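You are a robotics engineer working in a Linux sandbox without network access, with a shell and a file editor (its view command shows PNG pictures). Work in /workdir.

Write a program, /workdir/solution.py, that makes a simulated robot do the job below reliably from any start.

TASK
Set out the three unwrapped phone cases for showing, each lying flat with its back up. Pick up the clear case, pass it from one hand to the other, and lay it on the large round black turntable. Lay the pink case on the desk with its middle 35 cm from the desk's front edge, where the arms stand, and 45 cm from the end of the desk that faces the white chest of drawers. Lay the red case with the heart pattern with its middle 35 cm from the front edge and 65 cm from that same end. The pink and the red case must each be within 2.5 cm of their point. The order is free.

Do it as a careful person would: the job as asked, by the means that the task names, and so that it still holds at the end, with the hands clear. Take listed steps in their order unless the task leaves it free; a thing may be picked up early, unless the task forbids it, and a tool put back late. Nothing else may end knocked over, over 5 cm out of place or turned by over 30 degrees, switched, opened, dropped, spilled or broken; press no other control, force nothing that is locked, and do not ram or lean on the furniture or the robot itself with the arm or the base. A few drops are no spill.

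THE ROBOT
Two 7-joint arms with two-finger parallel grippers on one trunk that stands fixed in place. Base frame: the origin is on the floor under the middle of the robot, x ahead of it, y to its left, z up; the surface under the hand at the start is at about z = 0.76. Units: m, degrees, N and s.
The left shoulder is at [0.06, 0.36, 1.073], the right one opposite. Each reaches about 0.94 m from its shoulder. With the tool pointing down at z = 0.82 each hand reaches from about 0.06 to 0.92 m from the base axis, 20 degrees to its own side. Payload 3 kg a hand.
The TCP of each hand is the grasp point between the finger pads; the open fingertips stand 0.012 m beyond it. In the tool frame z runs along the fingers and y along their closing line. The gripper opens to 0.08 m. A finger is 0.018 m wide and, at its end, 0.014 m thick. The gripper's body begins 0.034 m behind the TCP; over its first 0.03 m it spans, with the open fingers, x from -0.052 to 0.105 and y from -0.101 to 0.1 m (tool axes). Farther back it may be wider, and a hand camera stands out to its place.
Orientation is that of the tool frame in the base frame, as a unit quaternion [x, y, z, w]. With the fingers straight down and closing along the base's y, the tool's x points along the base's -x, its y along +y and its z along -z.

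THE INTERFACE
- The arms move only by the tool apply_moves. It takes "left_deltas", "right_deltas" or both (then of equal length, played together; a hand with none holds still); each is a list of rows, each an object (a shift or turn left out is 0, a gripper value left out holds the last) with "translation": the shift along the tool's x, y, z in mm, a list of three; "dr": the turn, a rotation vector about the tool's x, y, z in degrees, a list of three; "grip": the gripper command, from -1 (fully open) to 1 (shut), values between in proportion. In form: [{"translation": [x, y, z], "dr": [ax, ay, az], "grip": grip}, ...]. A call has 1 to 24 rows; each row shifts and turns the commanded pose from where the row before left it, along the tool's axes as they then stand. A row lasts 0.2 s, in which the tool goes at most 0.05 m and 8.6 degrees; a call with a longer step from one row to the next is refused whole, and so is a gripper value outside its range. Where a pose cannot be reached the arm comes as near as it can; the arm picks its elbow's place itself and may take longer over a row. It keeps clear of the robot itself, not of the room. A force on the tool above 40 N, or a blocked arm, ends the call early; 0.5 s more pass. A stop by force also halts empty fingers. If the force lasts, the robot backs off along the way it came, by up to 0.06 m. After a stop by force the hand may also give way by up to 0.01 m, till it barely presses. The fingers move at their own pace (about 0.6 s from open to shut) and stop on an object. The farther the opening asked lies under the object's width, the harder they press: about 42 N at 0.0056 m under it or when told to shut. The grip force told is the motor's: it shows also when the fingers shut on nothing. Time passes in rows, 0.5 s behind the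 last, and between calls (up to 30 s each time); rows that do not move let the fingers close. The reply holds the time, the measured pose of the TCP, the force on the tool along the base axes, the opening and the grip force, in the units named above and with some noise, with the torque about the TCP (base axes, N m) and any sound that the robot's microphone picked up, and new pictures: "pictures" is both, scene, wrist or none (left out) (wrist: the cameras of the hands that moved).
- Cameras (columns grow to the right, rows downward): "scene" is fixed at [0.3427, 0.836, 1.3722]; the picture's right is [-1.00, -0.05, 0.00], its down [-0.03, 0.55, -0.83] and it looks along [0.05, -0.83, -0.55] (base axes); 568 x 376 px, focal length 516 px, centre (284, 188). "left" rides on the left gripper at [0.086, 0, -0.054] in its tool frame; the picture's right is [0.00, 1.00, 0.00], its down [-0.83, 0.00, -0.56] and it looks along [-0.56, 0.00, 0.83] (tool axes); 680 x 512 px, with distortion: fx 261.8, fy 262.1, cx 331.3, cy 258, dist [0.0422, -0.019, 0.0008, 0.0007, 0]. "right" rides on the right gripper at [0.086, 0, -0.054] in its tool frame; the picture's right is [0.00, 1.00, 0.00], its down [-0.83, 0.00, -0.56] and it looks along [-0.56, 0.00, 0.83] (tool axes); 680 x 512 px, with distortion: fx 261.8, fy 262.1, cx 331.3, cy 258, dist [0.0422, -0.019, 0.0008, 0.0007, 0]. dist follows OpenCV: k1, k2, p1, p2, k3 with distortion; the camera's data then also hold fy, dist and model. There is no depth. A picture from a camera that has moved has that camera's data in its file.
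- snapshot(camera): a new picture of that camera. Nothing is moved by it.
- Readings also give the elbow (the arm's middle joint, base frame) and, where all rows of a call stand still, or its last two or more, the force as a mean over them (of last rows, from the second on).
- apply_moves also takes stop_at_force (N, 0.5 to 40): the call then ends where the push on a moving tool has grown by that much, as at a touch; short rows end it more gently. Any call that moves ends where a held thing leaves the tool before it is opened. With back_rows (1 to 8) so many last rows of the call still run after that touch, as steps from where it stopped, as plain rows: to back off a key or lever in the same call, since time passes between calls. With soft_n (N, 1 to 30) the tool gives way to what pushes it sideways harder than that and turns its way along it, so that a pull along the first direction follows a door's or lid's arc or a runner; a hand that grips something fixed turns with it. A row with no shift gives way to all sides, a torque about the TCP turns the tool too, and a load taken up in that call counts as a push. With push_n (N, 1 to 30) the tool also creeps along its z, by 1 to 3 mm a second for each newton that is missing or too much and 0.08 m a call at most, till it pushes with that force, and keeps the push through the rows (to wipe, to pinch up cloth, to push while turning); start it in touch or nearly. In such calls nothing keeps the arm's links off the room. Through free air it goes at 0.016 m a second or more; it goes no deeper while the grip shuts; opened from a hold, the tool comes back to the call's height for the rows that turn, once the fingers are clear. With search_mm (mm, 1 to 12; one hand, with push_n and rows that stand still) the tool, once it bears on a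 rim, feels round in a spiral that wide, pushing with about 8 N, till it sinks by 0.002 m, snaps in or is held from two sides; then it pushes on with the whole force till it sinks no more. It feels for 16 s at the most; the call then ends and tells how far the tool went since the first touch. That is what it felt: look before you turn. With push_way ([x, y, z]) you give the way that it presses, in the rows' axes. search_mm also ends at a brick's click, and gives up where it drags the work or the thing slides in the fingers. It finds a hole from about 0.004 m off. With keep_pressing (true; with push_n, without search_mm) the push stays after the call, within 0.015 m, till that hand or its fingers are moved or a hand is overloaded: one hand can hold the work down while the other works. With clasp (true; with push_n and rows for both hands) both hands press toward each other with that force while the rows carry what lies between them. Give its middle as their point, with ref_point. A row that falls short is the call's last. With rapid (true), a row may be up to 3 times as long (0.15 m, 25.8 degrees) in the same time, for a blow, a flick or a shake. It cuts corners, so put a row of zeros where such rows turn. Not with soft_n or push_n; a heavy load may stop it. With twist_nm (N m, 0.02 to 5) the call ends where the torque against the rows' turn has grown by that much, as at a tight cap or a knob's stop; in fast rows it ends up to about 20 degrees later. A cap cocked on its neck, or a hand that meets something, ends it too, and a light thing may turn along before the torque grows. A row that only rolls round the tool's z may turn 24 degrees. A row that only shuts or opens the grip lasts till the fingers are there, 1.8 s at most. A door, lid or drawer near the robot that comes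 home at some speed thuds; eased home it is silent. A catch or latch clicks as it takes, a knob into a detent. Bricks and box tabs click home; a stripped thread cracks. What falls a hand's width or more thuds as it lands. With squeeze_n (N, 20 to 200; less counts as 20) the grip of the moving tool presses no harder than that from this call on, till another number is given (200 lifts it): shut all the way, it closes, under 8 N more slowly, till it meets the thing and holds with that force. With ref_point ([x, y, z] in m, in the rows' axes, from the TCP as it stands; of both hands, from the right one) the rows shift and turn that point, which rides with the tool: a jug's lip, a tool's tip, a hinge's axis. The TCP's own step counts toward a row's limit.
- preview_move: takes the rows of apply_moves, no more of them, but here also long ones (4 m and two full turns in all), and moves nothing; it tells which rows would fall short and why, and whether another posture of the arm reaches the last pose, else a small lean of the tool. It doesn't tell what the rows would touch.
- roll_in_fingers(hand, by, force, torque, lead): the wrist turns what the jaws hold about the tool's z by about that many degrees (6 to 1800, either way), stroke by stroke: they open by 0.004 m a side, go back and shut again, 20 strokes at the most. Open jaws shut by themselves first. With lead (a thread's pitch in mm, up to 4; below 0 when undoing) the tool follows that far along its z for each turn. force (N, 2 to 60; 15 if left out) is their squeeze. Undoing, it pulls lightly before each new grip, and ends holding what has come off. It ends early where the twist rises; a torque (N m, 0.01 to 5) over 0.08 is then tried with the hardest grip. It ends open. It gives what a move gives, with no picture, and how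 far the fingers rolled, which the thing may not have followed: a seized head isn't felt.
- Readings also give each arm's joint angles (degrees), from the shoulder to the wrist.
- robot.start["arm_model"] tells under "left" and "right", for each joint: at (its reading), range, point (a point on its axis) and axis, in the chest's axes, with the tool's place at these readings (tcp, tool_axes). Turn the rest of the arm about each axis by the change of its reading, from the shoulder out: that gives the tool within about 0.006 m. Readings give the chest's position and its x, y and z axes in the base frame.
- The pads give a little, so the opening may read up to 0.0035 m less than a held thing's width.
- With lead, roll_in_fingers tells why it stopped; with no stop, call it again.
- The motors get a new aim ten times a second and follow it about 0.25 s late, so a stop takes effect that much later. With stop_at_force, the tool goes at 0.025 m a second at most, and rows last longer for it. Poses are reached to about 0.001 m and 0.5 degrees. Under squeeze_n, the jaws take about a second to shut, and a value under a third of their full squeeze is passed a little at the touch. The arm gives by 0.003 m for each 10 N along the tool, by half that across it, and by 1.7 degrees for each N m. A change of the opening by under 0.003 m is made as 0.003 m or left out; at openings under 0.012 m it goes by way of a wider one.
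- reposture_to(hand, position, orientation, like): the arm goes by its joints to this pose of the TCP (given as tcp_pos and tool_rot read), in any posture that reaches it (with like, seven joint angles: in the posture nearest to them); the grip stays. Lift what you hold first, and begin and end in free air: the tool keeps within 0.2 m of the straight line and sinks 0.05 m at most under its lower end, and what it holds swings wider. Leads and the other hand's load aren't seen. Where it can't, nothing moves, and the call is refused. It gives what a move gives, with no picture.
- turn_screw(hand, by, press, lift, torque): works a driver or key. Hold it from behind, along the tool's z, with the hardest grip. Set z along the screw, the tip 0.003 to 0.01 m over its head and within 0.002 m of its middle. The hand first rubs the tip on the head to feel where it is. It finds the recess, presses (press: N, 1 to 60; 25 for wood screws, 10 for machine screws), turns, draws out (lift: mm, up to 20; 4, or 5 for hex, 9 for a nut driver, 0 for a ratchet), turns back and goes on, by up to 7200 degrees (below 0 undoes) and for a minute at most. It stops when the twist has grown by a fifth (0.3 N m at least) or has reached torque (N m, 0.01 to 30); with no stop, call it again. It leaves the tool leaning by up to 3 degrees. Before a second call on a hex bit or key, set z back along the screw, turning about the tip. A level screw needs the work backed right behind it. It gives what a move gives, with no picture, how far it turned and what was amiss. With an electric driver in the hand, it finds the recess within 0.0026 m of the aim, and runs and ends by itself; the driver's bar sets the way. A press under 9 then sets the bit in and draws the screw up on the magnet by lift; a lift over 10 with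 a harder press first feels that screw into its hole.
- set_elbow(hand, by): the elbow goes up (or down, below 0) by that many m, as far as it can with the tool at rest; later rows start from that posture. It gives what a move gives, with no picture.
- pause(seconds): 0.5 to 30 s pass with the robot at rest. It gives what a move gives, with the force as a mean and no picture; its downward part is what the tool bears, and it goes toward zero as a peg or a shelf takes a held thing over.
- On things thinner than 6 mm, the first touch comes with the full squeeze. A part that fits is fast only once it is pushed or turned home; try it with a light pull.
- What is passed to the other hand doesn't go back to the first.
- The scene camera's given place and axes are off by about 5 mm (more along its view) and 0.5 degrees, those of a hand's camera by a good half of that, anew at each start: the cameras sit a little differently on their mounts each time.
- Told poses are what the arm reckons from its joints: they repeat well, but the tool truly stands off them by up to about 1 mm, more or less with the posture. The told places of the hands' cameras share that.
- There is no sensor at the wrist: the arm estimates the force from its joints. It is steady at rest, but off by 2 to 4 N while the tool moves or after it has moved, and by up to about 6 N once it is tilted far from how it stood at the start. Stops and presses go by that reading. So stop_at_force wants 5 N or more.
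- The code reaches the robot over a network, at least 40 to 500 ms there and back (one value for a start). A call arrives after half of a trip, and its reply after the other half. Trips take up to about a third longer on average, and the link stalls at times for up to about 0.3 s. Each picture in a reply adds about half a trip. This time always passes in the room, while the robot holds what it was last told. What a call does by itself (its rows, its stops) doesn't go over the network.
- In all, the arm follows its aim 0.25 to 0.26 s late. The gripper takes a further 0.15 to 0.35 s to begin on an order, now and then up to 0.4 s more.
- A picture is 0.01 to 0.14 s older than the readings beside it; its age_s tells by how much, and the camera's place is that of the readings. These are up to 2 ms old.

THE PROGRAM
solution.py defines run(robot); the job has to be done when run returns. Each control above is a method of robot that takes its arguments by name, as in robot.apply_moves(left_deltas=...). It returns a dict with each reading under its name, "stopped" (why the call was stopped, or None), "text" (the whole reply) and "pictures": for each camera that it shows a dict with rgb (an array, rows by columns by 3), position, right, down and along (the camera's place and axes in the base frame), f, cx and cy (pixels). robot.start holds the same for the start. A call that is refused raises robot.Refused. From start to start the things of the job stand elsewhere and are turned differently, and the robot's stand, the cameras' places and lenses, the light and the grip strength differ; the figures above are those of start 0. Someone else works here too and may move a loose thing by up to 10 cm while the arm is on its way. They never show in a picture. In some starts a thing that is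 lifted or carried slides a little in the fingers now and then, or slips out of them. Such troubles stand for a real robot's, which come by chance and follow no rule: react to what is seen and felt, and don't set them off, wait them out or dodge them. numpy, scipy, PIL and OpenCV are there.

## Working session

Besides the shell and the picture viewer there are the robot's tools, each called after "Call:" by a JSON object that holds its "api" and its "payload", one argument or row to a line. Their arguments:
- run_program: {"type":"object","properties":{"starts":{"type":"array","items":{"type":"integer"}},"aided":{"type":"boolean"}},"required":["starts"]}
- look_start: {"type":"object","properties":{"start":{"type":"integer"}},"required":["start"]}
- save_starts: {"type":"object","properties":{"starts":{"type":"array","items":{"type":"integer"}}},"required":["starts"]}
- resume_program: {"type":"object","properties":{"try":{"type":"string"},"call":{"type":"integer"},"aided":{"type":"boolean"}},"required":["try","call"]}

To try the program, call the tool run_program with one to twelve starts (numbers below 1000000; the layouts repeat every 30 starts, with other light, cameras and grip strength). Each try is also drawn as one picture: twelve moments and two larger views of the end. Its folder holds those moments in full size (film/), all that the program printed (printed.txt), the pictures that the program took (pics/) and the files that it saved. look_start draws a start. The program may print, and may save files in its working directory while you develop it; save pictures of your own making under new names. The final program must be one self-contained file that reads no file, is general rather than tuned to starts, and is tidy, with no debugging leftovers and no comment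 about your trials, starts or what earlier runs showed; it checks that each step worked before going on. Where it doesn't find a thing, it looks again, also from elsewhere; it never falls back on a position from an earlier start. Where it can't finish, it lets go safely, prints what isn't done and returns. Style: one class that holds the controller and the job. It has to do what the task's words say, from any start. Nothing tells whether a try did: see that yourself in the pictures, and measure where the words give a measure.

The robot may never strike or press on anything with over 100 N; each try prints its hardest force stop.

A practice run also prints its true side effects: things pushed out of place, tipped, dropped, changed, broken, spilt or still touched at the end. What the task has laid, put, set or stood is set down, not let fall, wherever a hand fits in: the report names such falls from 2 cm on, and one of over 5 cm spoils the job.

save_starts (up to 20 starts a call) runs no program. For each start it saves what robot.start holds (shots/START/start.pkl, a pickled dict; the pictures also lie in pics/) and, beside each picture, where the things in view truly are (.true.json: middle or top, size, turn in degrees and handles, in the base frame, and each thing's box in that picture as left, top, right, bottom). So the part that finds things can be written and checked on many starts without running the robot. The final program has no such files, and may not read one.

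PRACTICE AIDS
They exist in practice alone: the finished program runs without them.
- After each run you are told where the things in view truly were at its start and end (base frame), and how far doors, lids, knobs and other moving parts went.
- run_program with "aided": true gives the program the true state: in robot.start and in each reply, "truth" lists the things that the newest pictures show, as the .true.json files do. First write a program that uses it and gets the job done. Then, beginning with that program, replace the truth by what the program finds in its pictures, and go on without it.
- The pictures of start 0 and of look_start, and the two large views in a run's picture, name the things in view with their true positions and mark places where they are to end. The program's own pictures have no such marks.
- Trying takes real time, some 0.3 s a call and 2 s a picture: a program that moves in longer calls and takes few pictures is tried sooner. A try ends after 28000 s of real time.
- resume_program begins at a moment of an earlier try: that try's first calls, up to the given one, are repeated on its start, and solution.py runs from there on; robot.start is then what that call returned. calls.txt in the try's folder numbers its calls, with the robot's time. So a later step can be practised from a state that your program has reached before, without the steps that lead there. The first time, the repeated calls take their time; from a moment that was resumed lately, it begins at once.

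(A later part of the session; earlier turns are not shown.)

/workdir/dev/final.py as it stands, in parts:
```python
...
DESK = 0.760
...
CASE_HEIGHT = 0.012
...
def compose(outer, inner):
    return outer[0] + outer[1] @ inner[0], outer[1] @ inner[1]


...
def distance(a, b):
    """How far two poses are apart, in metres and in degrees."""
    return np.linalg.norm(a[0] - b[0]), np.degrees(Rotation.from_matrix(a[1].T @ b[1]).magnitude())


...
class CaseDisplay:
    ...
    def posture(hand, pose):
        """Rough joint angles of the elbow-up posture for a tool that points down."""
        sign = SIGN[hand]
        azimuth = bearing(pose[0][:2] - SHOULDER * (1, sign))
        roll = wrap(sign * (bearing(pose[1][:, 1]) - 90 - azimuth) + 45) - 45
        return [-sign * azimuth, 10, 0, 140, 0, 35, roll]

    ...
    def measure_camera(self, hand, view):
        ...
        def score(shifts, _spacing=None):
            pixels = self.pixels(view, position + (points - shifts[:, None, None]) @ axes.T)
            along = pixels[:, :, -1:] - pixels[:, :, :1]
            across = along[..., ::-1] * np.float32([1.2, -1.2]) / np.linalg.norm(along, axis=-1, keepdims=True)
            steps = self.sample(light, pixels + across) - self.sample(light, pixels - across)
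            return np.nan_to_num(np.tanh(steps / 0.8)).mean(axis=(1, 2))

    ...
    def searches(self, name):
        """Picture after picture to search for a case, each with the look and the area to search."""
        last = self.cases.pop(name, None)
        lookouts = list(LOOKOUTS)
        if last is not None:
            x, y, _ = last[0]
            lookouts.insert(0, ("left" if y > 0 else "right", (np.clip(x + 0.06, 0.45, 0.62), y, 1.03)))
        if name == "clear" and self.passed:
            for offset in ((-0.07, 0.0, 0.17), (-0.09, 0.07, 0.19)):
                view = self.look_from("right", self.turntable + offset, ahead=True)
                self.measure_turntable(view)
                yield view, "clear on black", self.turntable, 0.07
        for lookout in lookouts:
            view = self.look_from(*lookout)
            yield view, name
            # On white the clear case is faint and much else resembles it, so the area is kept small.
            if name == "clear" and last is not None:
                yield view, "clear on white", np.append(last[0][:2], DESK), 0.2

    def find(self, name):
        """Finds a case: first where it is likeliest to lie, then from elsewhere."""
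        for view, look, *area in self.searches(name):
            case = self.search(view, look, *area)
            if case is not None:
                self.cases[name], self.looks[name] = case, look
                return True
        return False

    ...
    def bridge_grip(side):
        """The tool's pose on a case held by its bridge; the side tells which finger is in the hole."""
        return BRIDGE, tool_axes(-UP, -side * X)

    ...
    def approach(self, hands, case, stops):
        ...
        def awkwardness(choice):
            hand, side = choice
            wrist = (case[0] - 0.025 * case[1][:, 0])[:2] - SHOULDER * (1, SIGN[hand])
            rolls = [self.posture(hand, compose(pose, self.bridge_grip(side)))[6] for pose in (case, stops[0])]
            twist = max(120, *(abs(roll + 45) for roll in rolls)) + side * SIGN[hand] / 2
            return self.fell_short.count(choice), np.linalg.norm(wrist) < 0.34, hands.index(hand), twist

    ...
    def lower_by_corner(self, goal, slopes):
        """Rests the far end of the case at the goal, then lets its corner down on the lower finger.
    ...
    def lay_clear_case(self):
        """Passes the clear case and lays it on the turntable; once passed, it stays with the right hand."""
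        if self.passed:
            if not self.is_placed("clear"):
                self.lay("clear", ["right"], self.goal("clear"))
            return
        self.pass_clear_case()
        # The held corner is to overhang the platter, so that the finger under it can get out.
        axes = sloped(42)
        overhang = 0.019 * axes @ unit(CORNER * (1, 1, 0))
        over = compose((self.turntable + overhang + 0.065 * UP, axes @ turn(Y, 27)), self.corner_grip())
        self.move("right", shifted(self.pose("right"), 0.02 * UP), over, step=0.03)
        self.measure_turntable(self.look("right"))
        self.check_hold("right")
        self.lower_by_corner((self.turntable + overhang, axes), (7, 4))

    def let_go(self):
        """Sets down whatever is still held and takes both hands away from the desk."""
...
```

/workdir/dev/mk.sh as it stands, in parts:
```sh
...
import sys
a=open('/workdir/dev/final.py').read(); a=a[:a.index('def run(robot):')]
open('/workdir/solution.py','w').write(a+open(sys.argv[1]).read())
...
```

Call:
{"api": "run_program", "payload": {
  "starts": [230,220,228,225],
  "aided": true
}}

```text
start 230: the program ran to its end; ended at 161 s after 82 calls; force stops 0; side effects: none; picture: runs/031_start230/film.png
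truly, at the start (base frame, m): clear argyle phone case middle [0.321, -0.086, 0.766], turned -113.0 degrees; turntable top [0.81, -0.245, 0.799], turned -90.0 degrees; pink argyle phone case middle [0.374, -0.24, 0.766], turned -90.0 degrees; right side of the desk top [0.64, -0.1, 0.76], turned -90.0 degrees; red heart phone case middle [0.342, 0.1, 0.766], turned -90.0 degrees; desk middle [0.621, 0.4, 0.38], turned -90.0 degrees; spray pump middle [0.575, -0.485, 0.891], slid to -0.0 (shut 0.0, open 0.006); microfibre cloth middle [0.594, -0.302, 0.761], its own corners [[0.518, -0.236, 0.761], [0.529, -0.374, 0.761], [0.666, -0.367, 0.761], [0.655, -0.23, 0.761]], 100% lying open; screen cleaner spray middle [0.575, -0.485, 0.819], turned -90.0 degrees; red flower phone case middle [0.766, 0.258, 0.767], turned -84.0 degrees; red flower case bag middle [0.763, 0.257, 0.767]; printer 7 key middle [0.716, -0.408, 0.813], slid to -0.0 (shut 0.0, open 0.002); printer 8 key middle [0.716, -0.436, 0.813], slid to -0.0 (shut 0.0, open 0.002); black dragon phone case middle [0.776, 0.373, 0.767], turned -87.0 degrees; black dragon case bag middle [0.774, 0.373, 0.766]; turntable power key middle [0.732, -0.245, 0.776], slid to -0.0 (shut 0.0, open 0.002)
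truly, at the end (base frame, m): clear argyle phone case middle [0.81, -0.243, 0.805], turned 90.0 degrees; turntable top [0.81, -0.245, 0.799], turned -90.0 degrees; pink argyle phone case middle [0.374, -0.24, 0.766], turned -90.0 degrees; right side of the desk top [0.64, -0.1, 0.76], turned -90.0 degrees; red heart phone case middle [0.342, 0.1, 0.766], turned -90.0 degrees; desk middle [0.621, 0.4, 0.38], turned -90.0 degrees; spray pump middle [0.575, -0.485, 0.891], slid to -0.0 (shut 0.0, open 0.006); screen cleaner spray middle [0.575, -0.485, 0.819], turned -90.0 degrees; phone middle [0.47, 0.35, 0.765], turned -90.0 degrees; printer 7 key middle [0.716, -0.408, 0.813], slid to -0.0 (shut 0.0, open 0.002); printer 8 key middle [0.716, -0.436, 0.813], slid to -0.0 (shut 0.0, open 0.002); printer 9 key middle [0.716, -0.464, 0.813], slid to -0.0 (shut 0.0, open 0.002); printer print key middle [0.716, -0.492, 0.813], slid to -0.0 (shut 0.0, open 0.002); printer 4 key middle [0.741, -0.408, 0.813], slid to -0.0 (shut 0.0, open 0.002); printer 5 key middle [0.741, -0.436, 0.813], slid to -0.0 (shut 0.0, open 0.002); microfibre cloth middle [0.594, -0.302, 0.761], its own corners [[0.518, -0.236, 0.761], [0.529, -0.374, 0.761], [0.666, -0.367, 0.761], [0.655, -0.23, 0.761]], 100% lying open
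truly, parts that move: spray pump slides from 0 (shut) to 6 (open) mm: -0 at the start, -0 to -0 on the way, -0 at the end; printer 7 key slides from 0 (shut) to 2 (open) mm: -0 at the start, -0 to -0 on the way, -0 at the end; printer 8 key slides from 0 (shut) to 2 (open) mm: -0 at the start, -0 to -0 on the way, -0 at the end; turntable power key slides from 0 (shut) to 2 (open) mm: -0 at the start, -0 to -0 on the way, -0 at the end; printer 4 key slides from 0 (shut) to 2 (open) mm: -0 at the start, -0 to -0 on the way, -0 at the end; printer 9 key slides from 0 (shut) to 2 (open) mm: -0 at the start, -0 to -0 on the way, -0 at the end; printer 5 key slides from 0 (shut) to 2 (open) mm: -0 at the start, -0 to -0 on the way, -0 at the end; printer print key slides from 0 (shut) to 2 (open) mm: -0 at the start, -0 to -0 on the way, -0 at the end
FAULT A0.0
The clear case: it is no longer under the finger.
The clear case: injected slip.
True

start 220: the program ran to its end; ended at 121 s after 71 calls; force stops 0; side effects: none; picture: runs/031_start220/film.png
truly, at the start (base frame, m): clear argyle phone case middle [0.258, -0.042, 0.766], turned 16.0 degrees; turntable top [0.76, -0.195, 0.799], turned -90.0 degrees; pink argyle phone case middle [0.252, -0.236, 0.766], turned -90.0 degrees; right side of the desk top [0.59, -0.05, 0.76], turned -90.0 degrees; red heart phone case middle [0.268, 0.114, 0.766], turned -90.0 degrees; desk middle [0.571, 0.45, 0.38], turned -90.0 degrees; spray pump middle [0.525, -0.435, 0.891], slid to -0.0 (shut 0.0, open 0.006); printer 7 key middle [0.666, -0.358, 0.813], slid to -0.0 (shut 0.0, open 0.002); printer 8 key middle [0.666, -0.386, 0.813], slid to -0.0 (shut 0.0, open 0.002); printer 9 key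 middle [0.666, -0.414, 0.813], slid to -0.0 (shut 0.0, open 0.002); screen cleaner spray middle [0.525, -0.435, 0.819], turned -90.0 degrees; printer 4 key middle [0.691, -0.358, 0.813], slid to -0.0 (shut 0.0, open 0.002); printer 5 key middle [0.691, -0.386, 0.813], slid to -0.0 (shut 0.0, open 0.002); printer print key middle [0.666, -0.442, 0.813], slid to -0.0 (shut 0.0, open 0.002); printer 6 key middle [0.691, -0.414, 0.813], slid to -0.0 (shut 0.0, open 0.002); printer 0 key middle [0.691, -0.442, 0.813], slid to -0.0 (shut 0.0, open 0.002)
truly, at the end (base frame, m): clear argyle phone case middle [0.761, -0.193, 0.805], turned 90.0 degrees; turntable top [0.76, -0.195, 0.799], turned -90.0 degrees; pink argyle phone case middle [0.252, -0.236, 0.766], turned -90.0 degrees; right side of the desk top [0.59, -0.05, 0.76], turned -90.0 degrees; red heart phone case middle [0.268, 0.114, 0.766], turned -90.0 degrees; desk middle [0.571, 0.45, 0.38], turned -90.0 degrees; spray pump middle [0.525, -0.435, 0.891], slid to -0.0 (shut 0.0, open 0.006); screen cleaner spray middle [0.525, -0.435, 0.819], turned -90.0 degrees; printer 9 key middle [0.666, -0.414, 0.813], slid to -0.0 (shut 0.0, open 0.002); printer print key middle [0.666, -0.442, 0.813], slid to -0.0 (shut 0.0, open 0.002); printer 8 key middle [0.666, -0.386, 0.813], slid to -0.0 (shut 0.0, open 0.002); printer 7 key middle [0.666, -0.358, 0.813], slid to -0.0 (shut 0.0, open 0.002); printer 6 key middle [0.691, -0.414, 0.813], slid to -0.0 (shut 0.0, open 0.002); printer 0 key middle [0.691, -0.442, 0.813], slid to -0.0 (shut 0.0, open 0.002); printer 5 key middle [0.691, -0.386, 0.813], slid to -0.0 (shut 0.0, open 0.002); printer 4 key middle [0.691, -0.358, 0.813], slid to -0.0 (shut 0.0, open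 0.002)
truly, parts that move: spray pump slides from 0 (shut) to 6 (open) mm: -0 at the start, -0 to -0 on the way, -0 at the end; printer 7 key slides from 0 (shut) to 2 (open) mm: -0 at the start, -0 to -0 on the way, -0 at the end; printer 8 key slides from 0 (shut) to 2 (open) mm: -0 at the start, -0 to -0 on the way, -0 at the end; printer 9 key slides from 0 (shut) to 2 (open) mm: -0 at the start, -0 to -0 on the way, -0 at the end; printer 4 key slides from 0 (shut) to 2 (open) mm: -0 at the start, -0 to -0 on the way, -0 at the end; printer 5 key slides from 0 (shut) to 2 (open) mm: -0 at the start, -0 to -0 on the way, -0 at the end; printer print key slides from 0 (shut) to 2 (open) mm: -0 at the start, -0 to -0 on the way, -0 at the end; printer 6 key slides from 0 (shut) to 2 (open) mm: -0 at the start, -0 to -0 on the way, -0 at the end
FAULT A0.55
The clear case: injected slip.
True

start 228: the program ran to its end; ended at 133 s after 77 calls; force stops 0; side effects: none; picture: runs/031_start228/film.png
truly, at the start (base frame, m): clear argyle phone case middle [0.431, 0.09, 0.766], turned -126.0 degrees; turntable top [0.81, -0.195, 0.799], turned -90.0 degrees; pink argyle phone case middle [0.431, -0.099, 0.766], turned -90.0 degrees; right side of the desk top [0.64, -0.05, 0.76], turned -90.0 degrees; red heart phone case middle [0.451, 0.267, 0.766], turned -90.0 degrees; desk middle [0.621, 0.45, 0.38], turned -90.0 degrees; printer 7 key middle [0.716, -0.358, 0.813], slid to -0.0 (shut 0.0, open 0.002); spray pump middle [0.575, -0.435, 0.891], slid to -0.0 (shut 0.0, open 0.006); printer 4 key middle [0.741, -0.358, 0.813], slid to -0.0 (shut 0.0, open 0.002); turntable power key middle [0.732, -0.195, 0.776], slid to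 -0.0 (shut 0.0, open 0.002); printer 8 key middle [0.716, -0.386, 0.813], slid to -0.0 (shut 0.0, open 0.002); printer 1 key middle [0.766, -0.358, 0.813], slid to -0.0 (shut 0.0, open 0.002); microfibre cloth middle [0.594, -0.252, 0.761], its own corners [[0.518, -0.186, 0.761], [0.529, -0.324, 0.761], [0.666, -0.317, 0.761], [0.655, -0.18, 0.761]], 100% lying open; printer 5 key middle [0.741, -0.386, 0.813], slid to -0.0 (shut 0.0, open 0.002); volume up key middle [0.543, 0.483, 0.764], slid to -0.0 (shut 0.0, open 0.001); volume down key middle [0.531, 0.483, 0.764], slid to -0.0 (shut 0.0, open 0.001)
truly, at the end (base frame, m): clear argyle phone case middle [0.811, -0.195, 0.805], turned 90.0 degrees; turntable top [0.81, -0.195, 0.799], turned -90.0 degrees; pink argyle phone case middle [0.431, -0.099, 0.766], turned -90.0 degrees; right side of the desk top [0.64, -0.05, 0.76], turned -90.0 degrees; red heart phone case middle [0.451, 0.267, 0.766], turned -90.0 degrees; desk middle [0.621, 0.45, 0.38], turned -90.0 degrees; spray pump middle [0.575, -0.435, 0.891], slid to -0.0 (shut 0.0, open 0.006); screen cleaner spray middle [0.575, -0.435, 0.819], turned -90.0 degrees; printer 9 key middle [0.716, -0.414, 0.813], slid to -0.0 (shut 0.0, open 0.002); printer print key middle [0.716, -0.442, 0.813], slid to -0.0 (shut 0.0, open 0.002); phone middle [0.5, 0.524, 0.765], turned -90.0 degrees; printer 8 key middle [0.716, -0.386, 0.813], slid to -0.0 (shut 0.0, open 0.002); printer 7 key middle [0.716, -0.358, 0.813], slid to -0.0 (shut 0.0, open 0.002); printer 6 key middle [0.741, -0.414, 0.813], slid to -0.0 (shut 0.0, open 0.002); printer 0 key middle [0.741, -0.442, 0.813], slid to -0.0 (shut 0.0, open 0.002); printer 5 key middle [0.741, -0.386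, 0.813], slid to -0.0 (shut 0.0, open 0.002)
truly, parts that move: printer 7 key slides from 0 (shut) to 2 (open) mm: -0 at the start, -0 to -0 on the way, -0 at the end; spray pump slides from 0 (shut) to 6 (open) mm: -0 at the start, -0 to -0 on the way, -0 at the end; printer 4 key slides from 0 (shut) to 2 (open) mm: -0 at the start, -0 to -0 on the way, -0 at the end; turntable power key slides from 0 (shut) to 2 (open) mm: -0 at the start, -0 to -0 on the way, -0 at the end; printer 8 key slides from 0 (shut) to 2 (open) mm: -0 at the start, -0 to -0 on the way, -0 at the end; printer 1 key slides from 0 (shut) to 2 (open) mm: -0 at the start, -0 to -0 on the way, -0 at the end; printer 5 key slides from 0 (shut) to 2 (open) mm: -0 at the start, -0 to -0 on the way, -0 at the end; volume up key slides from 0 (shut) to 1 (open) mm: -0 at the start, -0 to -0 on the way, -0 at the end
FAULT A0.55
The clear case: injected slip.
True

start 225: the program ran to its end; ended at 141 s after 66 calls; force stops 0; side effects: clear argyle phone case was let fall 5 cm into its place; picture: runs/031_start225/film.png
truly, at the start (base frame, m): clear argyle phone case middle [0.339, 0.059, 0.766], turned -117.0 degrees; turntable top [0.81, -0.145, 0.799], turned -90.0 degrees; pink argyle phone case middle [0.339, -0.07, 0.766], turned -90.0 degrees; right side of the desk top [0.64, 0.0, 0.76], turned -90.0 degrees; red heart phone case middle [0.401, 0.196, 0.766], turned -90.0 degrees; desk middle [0.62, 0.5, 0.38], turned -90.0 degrees; spray pump middle [0.575, -0.385, 0.891], slid to -0.0 (shut 0.0, open 0.006); printer 7 key middle [0.716, -0.308, 0.813], slid to -0.0 (shut 0.0, open 0.002); printer 8 key middle [0.716, -0.336, 0.813], slid to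 -0.0 (shut 0.0, open 0.002); printer 4 key middle [0.741, -0.308, 0.813], slid to -0.0 (shut 0.0, open 0.002); red flower phone case middle [0.765, 0.358, 0.767], turned -84.0 degrees; printer 9 key middle [0.716, -0.364, 0.813], slid to -0.0 (shut 0.0, open 0.002); printer 5 key middle [0.741, -0.336, 0.813], slid to -0.0 (shut 0.0, open 0.002); red flower case bag middle [0.763, 0.358, 0.767]; printer 1 key middle [0.766, -0.308, 0.813], slid to -0.0 (shut 0.0, open 0.002); screen cleaner spray middle [0.575, -0.385, 0.819], turned -90.0 degrees
truly, at the end (base frame, m): clear argyle phone case middle [0.728, -0.193, 0.795], turned -31.0 degrees; turntable top [0.81, -0.145, 0.799], turned -90.0 degrees; pink argyle phone case middle [0.339, -0.07, 0.766], turned -90.0 degrees; right side of the desk top [0.64, 0.0, 0.76], turned -90.0 degrees; red heart phone case middle [0.401, 0.196, 0.766], turned -90.0 degrees; desk middle [0.62, 0.5, 0.38], turned -90.0 degrees; spray pump middle [0.575, -0.385, 0.891], slid to -0.0 (shut 0.0, open 0.006); screen cleaner spray middle [0.575, -0.385, 0.819], turned -90.0 degrees; printer print key middle [0.716, -0.392, 0.813], slid to -0.0 (shut 0.0, open 0.002); printer 9 key middle [0.716, -0.364, 0.813], slid to -0.0 (shut 0.0, open 0.002); printer 8 key middle [0.716, -0.336, 0.813], slid to -0.0 (shut 0.0, open 0.002); printer 0 key middle [0.741, -0.392, 0.813], slid to -0.0 (shut 0.0, open 0.002); printer 7 key middle [0.716, -0.308, 0.813], slid to -0.0 (shut 0.0, open 0.002); printer 6 key middle [0.741, -0.364, 0.813], slid to -0.0 (shut 0.0, open 0.002); printer 5 key middle [0.741, -0.336, 0.813], slid to -0.0 (shut 0.0, open 0.002); printer clear key middle [0.766, -0.392, 0.813], slid to -0.0 (shut 0.0, open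 0.002)
truly, parts that move: spray pump slides from 0 (shut) to 6 (open) mm: -0 at the start, -0 to -0 on the way, -0 at the end; printer 7 key slides from 0 (shut) to 2 (open) mm: -0 at the start, -0 to -0 on the way, -0 at the end; printer 8 key slides from 0 (shut) to 2 (open) mm: -0 at the start, -0 to -0 on the way, -0 at the end; printer 4 key slides from 0 (shut) to 2 (open) mm: -0 at the start, -0 to -0 on the way, -0 at the end; printer 9 key slides from 0 (shut) to 2 (open) mm: -0 at the start, -0 to -0 on the way, -0 at the end; printer 5 key slides from 0 (shut) to 2 (open) mm: -0 at the start, -0 to -0 on the way, -0 at the end; printer 1 key slides from 0 (shut) to 2 (open) mm: -0 at the start, -0 to -0 on the way, -0 at the end; printer 6 key slides from 0 (shut) to 2 (open) mm: -0 at the start, -0 to -0 on the way, -0 at the end
FAULT A1.0
The clear case: injected slip.
The clear case is nowhere to be seen lying back up.
False
```

```bash
cd /workdir/dev; python3 - <<'E'
s=open('final.py').read()
def rep(a,b):
    global s
    assert s.count(a)==1,(s.count(a),a)
    s=s.replace(a,b)
rep('''            if case is not None:
                self.cases[name], self.looks[name] = case, look
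''','''            if case is not None and all(distance(case, other)[0] > 0.05 for other in self.cases.values()):
                self.cases[name], self.looks[name] = case, look
''')
rep('''            if name == "clear" and last is not None:
                yield view, "clear on white", np.append(last[0][:2], DESK), 0.2
''','''            if name == "clear" and last is not None and last[0][2] < DESK + CASE_HEIGHT:
                yield view, "clear on white", last[0], 0.2
''')
rep('''        self.lower_by_corner((self.turntable + overhang, axes), (7, 4))
''','''        self.lower_by_corner((self.turntable + overhang, axes), (7, 4))
        self.cases["clear"] = self.turntable, axes
''')
rep('''            across = along[..., ::-1] * np.float32([1.2, -1.2]) / np.linalg.norm(along, axis=-1, keepdims=True)
''','''            along /= np.linalg.norm(along, axis=-1, keepdims=True)
            across = along[..., ::-1] * np.float32([1.2, -1.2])
''')
rep('''            rolls = [self.posture(hand, compose(pose, self.bridge_grip(side)))[6] for pose in (case, stops[0])]
''','''            grip = self.bridge_grip(side)
            rolls = [self.posture(hand, compose(pose, grip))[6] for pose in (case, stops[0])]
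''')
open('final.py','w').write(s)
E
awk 'length>110{print FILENAME": "FNR": "length}' final.py; python3 -m pyflakes final.py 2>&1 | head; grep -n "#" final.py; wc -l final.py; sed -n '/def pick/,$p' final.py
```

```text
python3.13: No module named pyflakes
18:# The job: metres from the desk's front edge and from its end by the chest of drawers.
24:# The things.
33:# How they look: the step in (log R/G, log B/G, log light) from the ground to the case's back, how
34:# far that step may stray, and the (inset, height) profile of the edge that makes it.
46:# The robot.
53:# Edges of a dark finger pad in the tool frame, with y counted from the pad's face.
64:# The grips.
166:    # ---- Moving ----
248:    # ---- Seeing ----
475:            # On white the clear case is faint and much else resembles it, so the area is kept small.
511:    # ---- Handling ----
612:        # From so near, the hand's shadow may hide the edges, so later attempts go by touch alone.
711:        # The held corner is to overhang the platter, so that the finger under it can get out.
734:    # ---- The job ----
800 final.py
    def pick(self, name, hands, stops):
        """Picks a case up by its bridge and carries it through the stops.

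        Gives the hand and its grip, or None if none of the hands can reach.
        """
        expected, look = self.cases[name], self.looks[name]
        choice = self.approach(hands, expected, stops)
        if choice is None:
            return None
        hand, side = choice
        self.jaws(hand, ENTRY_OPENING)
        other_view = self.attempt % 3
        self.move(hand, self.entry(expected, side)(0.02 * other_view, 0.11 + 0.015 * other_view, 0))
        case = self.search(self.look(hand), look, expected[0], 0.02, least=0.45)
        if case is None or not near(case, expected, 0.025, 12.0):
            raise RuntimeError("it is not where it was seen before")
        tool, grip = self.entry(case, side), self.bridge_grip(side)
        self.move(hand, tool(0, 0.05, 0), tool(0, 0.04, ENTRY_LEAN), tool(0, 0.028, ENTRY_LEAN),
                  step=0.025, angle=4.1)
        # From so near, the hand's shadow may hide the edges, so later attempts go by touch alone.
        if self.attempt < 3 and look == name:
            again, quality = self.fit(self.look(hand), look, case)
            if quality < 0.12 or not near(again, case, 0.004, 3.0):
                raise RuntimeError("it is no longer under the finger")
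        self.grip_bridge(hand, tool, case)

        origin = compose(self.pose(hand), inverse(grip))
        self.held = hand, lambda: self.set_down(hand, grip, origin)
        lifted = self.lifted(origin, stops[0])
        self.move(hand, compose(lifted, grip), step=0.01)
        self.move(hand, *self.carry_path(hand, grip, lifted, stops), step=0.03)
        self.check_hold(hand)
        return hand, grip

    def holds(self, hand):
        return self.state[f"{hand}_grasp_force"] > 5 and self.opening(hand) > 0.008

    def check_hold(self, hand):
        if not self.holds(hand):
            raise RuntimeError("it slipped from the fingers")

    def set_down(self, hand, grip, goal):
        """Takes a case that is held by its bridge to the goal, lowers it and draws the finger out."""
        case, above = compose(self.pose(hand), inverse(grip)), shifted(goal, 0.03 * UP)
        if not near(case, above, 0.01, 3.0):
            self.move(hand, *self.carry_path(hand, grip, case, [above]), step=0.03)
        self.move(hand, compose(shifted(goal, 0.012 * UP), grip), step=0.01)
        self.feel(hand, compose(goal, grip), force=6.0, step=0.004)
        self.jaws(hand, RELEASE_OPENING)
        self.held = None
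        self.withdraw(hand)

    def lay(self, name, hands, goal):
        """Picks a case up with one of these hands and lays it at the goal."""
        taken = self.pick(name, hands, [shifted(goal, 0.03 * UP)])
        if taken is None:
            raise RuntimeError("it is out of reach")
        self.set_down(*taken, goal)
        self.cases[name] = goal

    def pass_clear_case(self):
        """The left hand picks the clear case up, and the right one takes it over by a corner."""
        below = np.array([(self.desk[0] + 0.33 * self.desk[1][:, 0])[0], 0.0, DESK]), sloped(90)
        offered = below[0] + 0.07 * UP, sloped(90, 28)
        if self.pick("clear", ["left"], [shifted(below, 0.03 * UP), offered]) is None:
            self.lay("clear", ["right"], below)
            raise RuntimeError("it had to be brought within reach of the left hand")
        along, _, back = offered[1].T
        taking = shifted(compose(offered, self.corner_grip()), 0.004 * back)
        self.travel("right", shifted(taking, 0.08 * UP - 0.1 * along), FACING_POSTURE)
        self.jaws("right", TAKING_OPENING)
        self.move("right", shifted(taking, -0.05 * along))
        self.check_hold("left")
        self.move("right", taking, step=0.012)
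        if not 0.009 < self.jaws("right", 0.0) < 0.014:
            self.jaws("right", TAKING_OPENING)
            raise RuntimeError("the right hand missed it")
        self.jaws("left", RELEASE_OPENING)
        self.held = "right", lambda: self.lower_by_corner(below, (16, 9))
        self.passed = True
        self.cases["clear"] = below
        self.withdraw("left")
        self.move("left", shifted(self.pose("left"), 0.06 * UP + 0.04 * Y))
        self.park("left")
        self.check_hold("right")

    def lower_by_corner(self, goal, slopes):
        """Rests the far end of the case at the goal, then lets its corner down on the lower finger.

        The hand tips up while the case sinks from the one slope to the other.
        """
        far_end, corner = CASE_HALF[0] * X, np.array([-CASE_HALF[0], CORNER[1], 0.0])
        heading = bearing(goal[1][:, 0])

        def tilted(slope):
            return placed(far_end, goal[0] + goal[1] @ far_end, sloped(heading, slope))

        def under_corner(slope, pitch):
            position, axes = tilted(slope)
            pad = np.array([0.0, -FULL_OPENING / 2, corner[0] - CORNER[0]])
            return placed(pad, position + axes @ corner, sloped(heading, pitch) @ self.corner_grip()[1])

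        self.move("right", shifted(compose(tilted(27), self.corner_grip()), 0.003 * UP), step=0.008)
        self.jaws("right", FULL_OPENING / 2)
        self.jaws("right", FULL_OPENING)
        self.held = None
        self.move("right", under_corner(slopes[0], 33), under_corner(slopes[1], 55), step=0.005, angle=3.0)
        self.feel("right", shifted(under_corner(0, 55), -0.008 * UP), force=6.0, step=0.003)
        self.move("right", shifted(self.pose("right"), 0.022 * goal[1] @ unit(corner)), step=0.004)
        self.rise("right", goal[0][2] + 0.08, step=0.015)

    def lay_clear_case(self):
        """Passes the clear case and lays it on the turntable; once passed, it stays with the right hand."""
        if self.passed:
            if not self.is_placed("clear"):
                self.lay("clear", ["right"], self.goal("clear"))
            return
        self.pass_clear_case()
        # The held corner is to overhang the platter, so that the finger under it can get out.
        axes = sloped(42)
        overhang = 0.019 * axes @ unit(CORNER * (1, 1, 0))
        over = compose((self.turntable + overhang + 0.065 * UP, axes @ turn(Y, 27)), self.corner_grip())
        self.move("right", shifted(self.pose("right"), 0.02 * UP), over, step=0.03)
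        self.measure_turntable(self.look("right"))
        self.check_hold("right")
        self.lower_by_corner((self.turntable + overhang, axes), (7, 4))
        self.cases["clear"] = self.turntable, axes

    def let_go(self):
        """Sets down whatever is still held and takes both hands away from the desk."""
        holder, put_back = self.held or (None, None)
        for hand in sorted(SIGN, key=lambda hand: hand == holder):
            if hand == holder and self.holds(hand):
                try:
                    put_back()
                except (RuntimeError, self.robot.Refused):
                    self.jaws(hand, RELEASE_OPENING)
            self.withdraw(hand)
            self.park(hand)
        self.held = None

    # ---- The job ----

    def goal(self, name):
        if name == "clear":
            return self.turntable, sloped(180)
        return compose(self.desk, (np.array([*POINTS[name], 0.0]), np.eye(3)))

    def is_placed(self, name):
        return distance(self.cases[name], self.goal(name))[0] < TOLERANCE[name]

    def is_done(self, name):
        """Looks whether that case lies where it belongs, back up."""
        return self.find(name) and self.is_placed(name)

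    def is_blocked(self, name):
        """Whether another case lies where that one belongs."""
        position, axes = self.goal(name)
        rim = box_edges(CASE_HALF, 0.0, 8)[0] @ np.eye(2, 3)
        others = [case[0] + rim @ case[1].T for other, case in self.cases.items() if other != name]
        return any((np.abs((points - position) @ axes)[:, :2] < CASE_HALF + 0.015).all(1).any()
                   for points in others)

    def set_out(self, name):
        """Takes one case to its place, beginning anew after each setback; tells whether it is there."""
        self.fell_short = []
        for attempt in range(TRIES):
            self.attempt = attempt
            try:
                if (attempt or name not in self.cases) and not self.find(name):
                    print(f"The {name} case is nowhere to be seen lying back up.")
                    return False
                if name == "clear":
                    self.lay_clear_case()
                else:
                    hands = ["left", "right"] if self.cases[name][0][1] > 0 else ["right", "left"]
                    self.lay(name, hands, self.goal(name))
                if self.is_done(name):
                    return True
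                print(f"The {name} case does not lie right yet.")
            except (RuntimeError, self.robot.Refused) as setback:
                print(f"The {name} case: {setback}.")
                self.let_go()
        return False

    def run(self):
        done, waiting = set(), list(NAMES)
        try:
            self.survey()
            for _ in range(3):
                while waiting:
                    name = min(waiting, key=self.is_blocked)
                    waiting.remove(name)
                    if self.set_out(name):
                        done.add(name)
                waiting = [name for name in NAMES if name in done and not self.is_done(name)]
                done.difference_update(waiting)
                if not waiting:
                    break
            self.let_go()
        except (RuntimeError, self.robot.Refused) as problem:
            print(f"Stopped: {problem}.")
        undone = [name for name in NAMES if name not in done]
        print(f"Not set out: {', '.join(undone)}." if undone else "All three cases are set out.")


def run(robot):
    CaseDisplay(robot).run()
```

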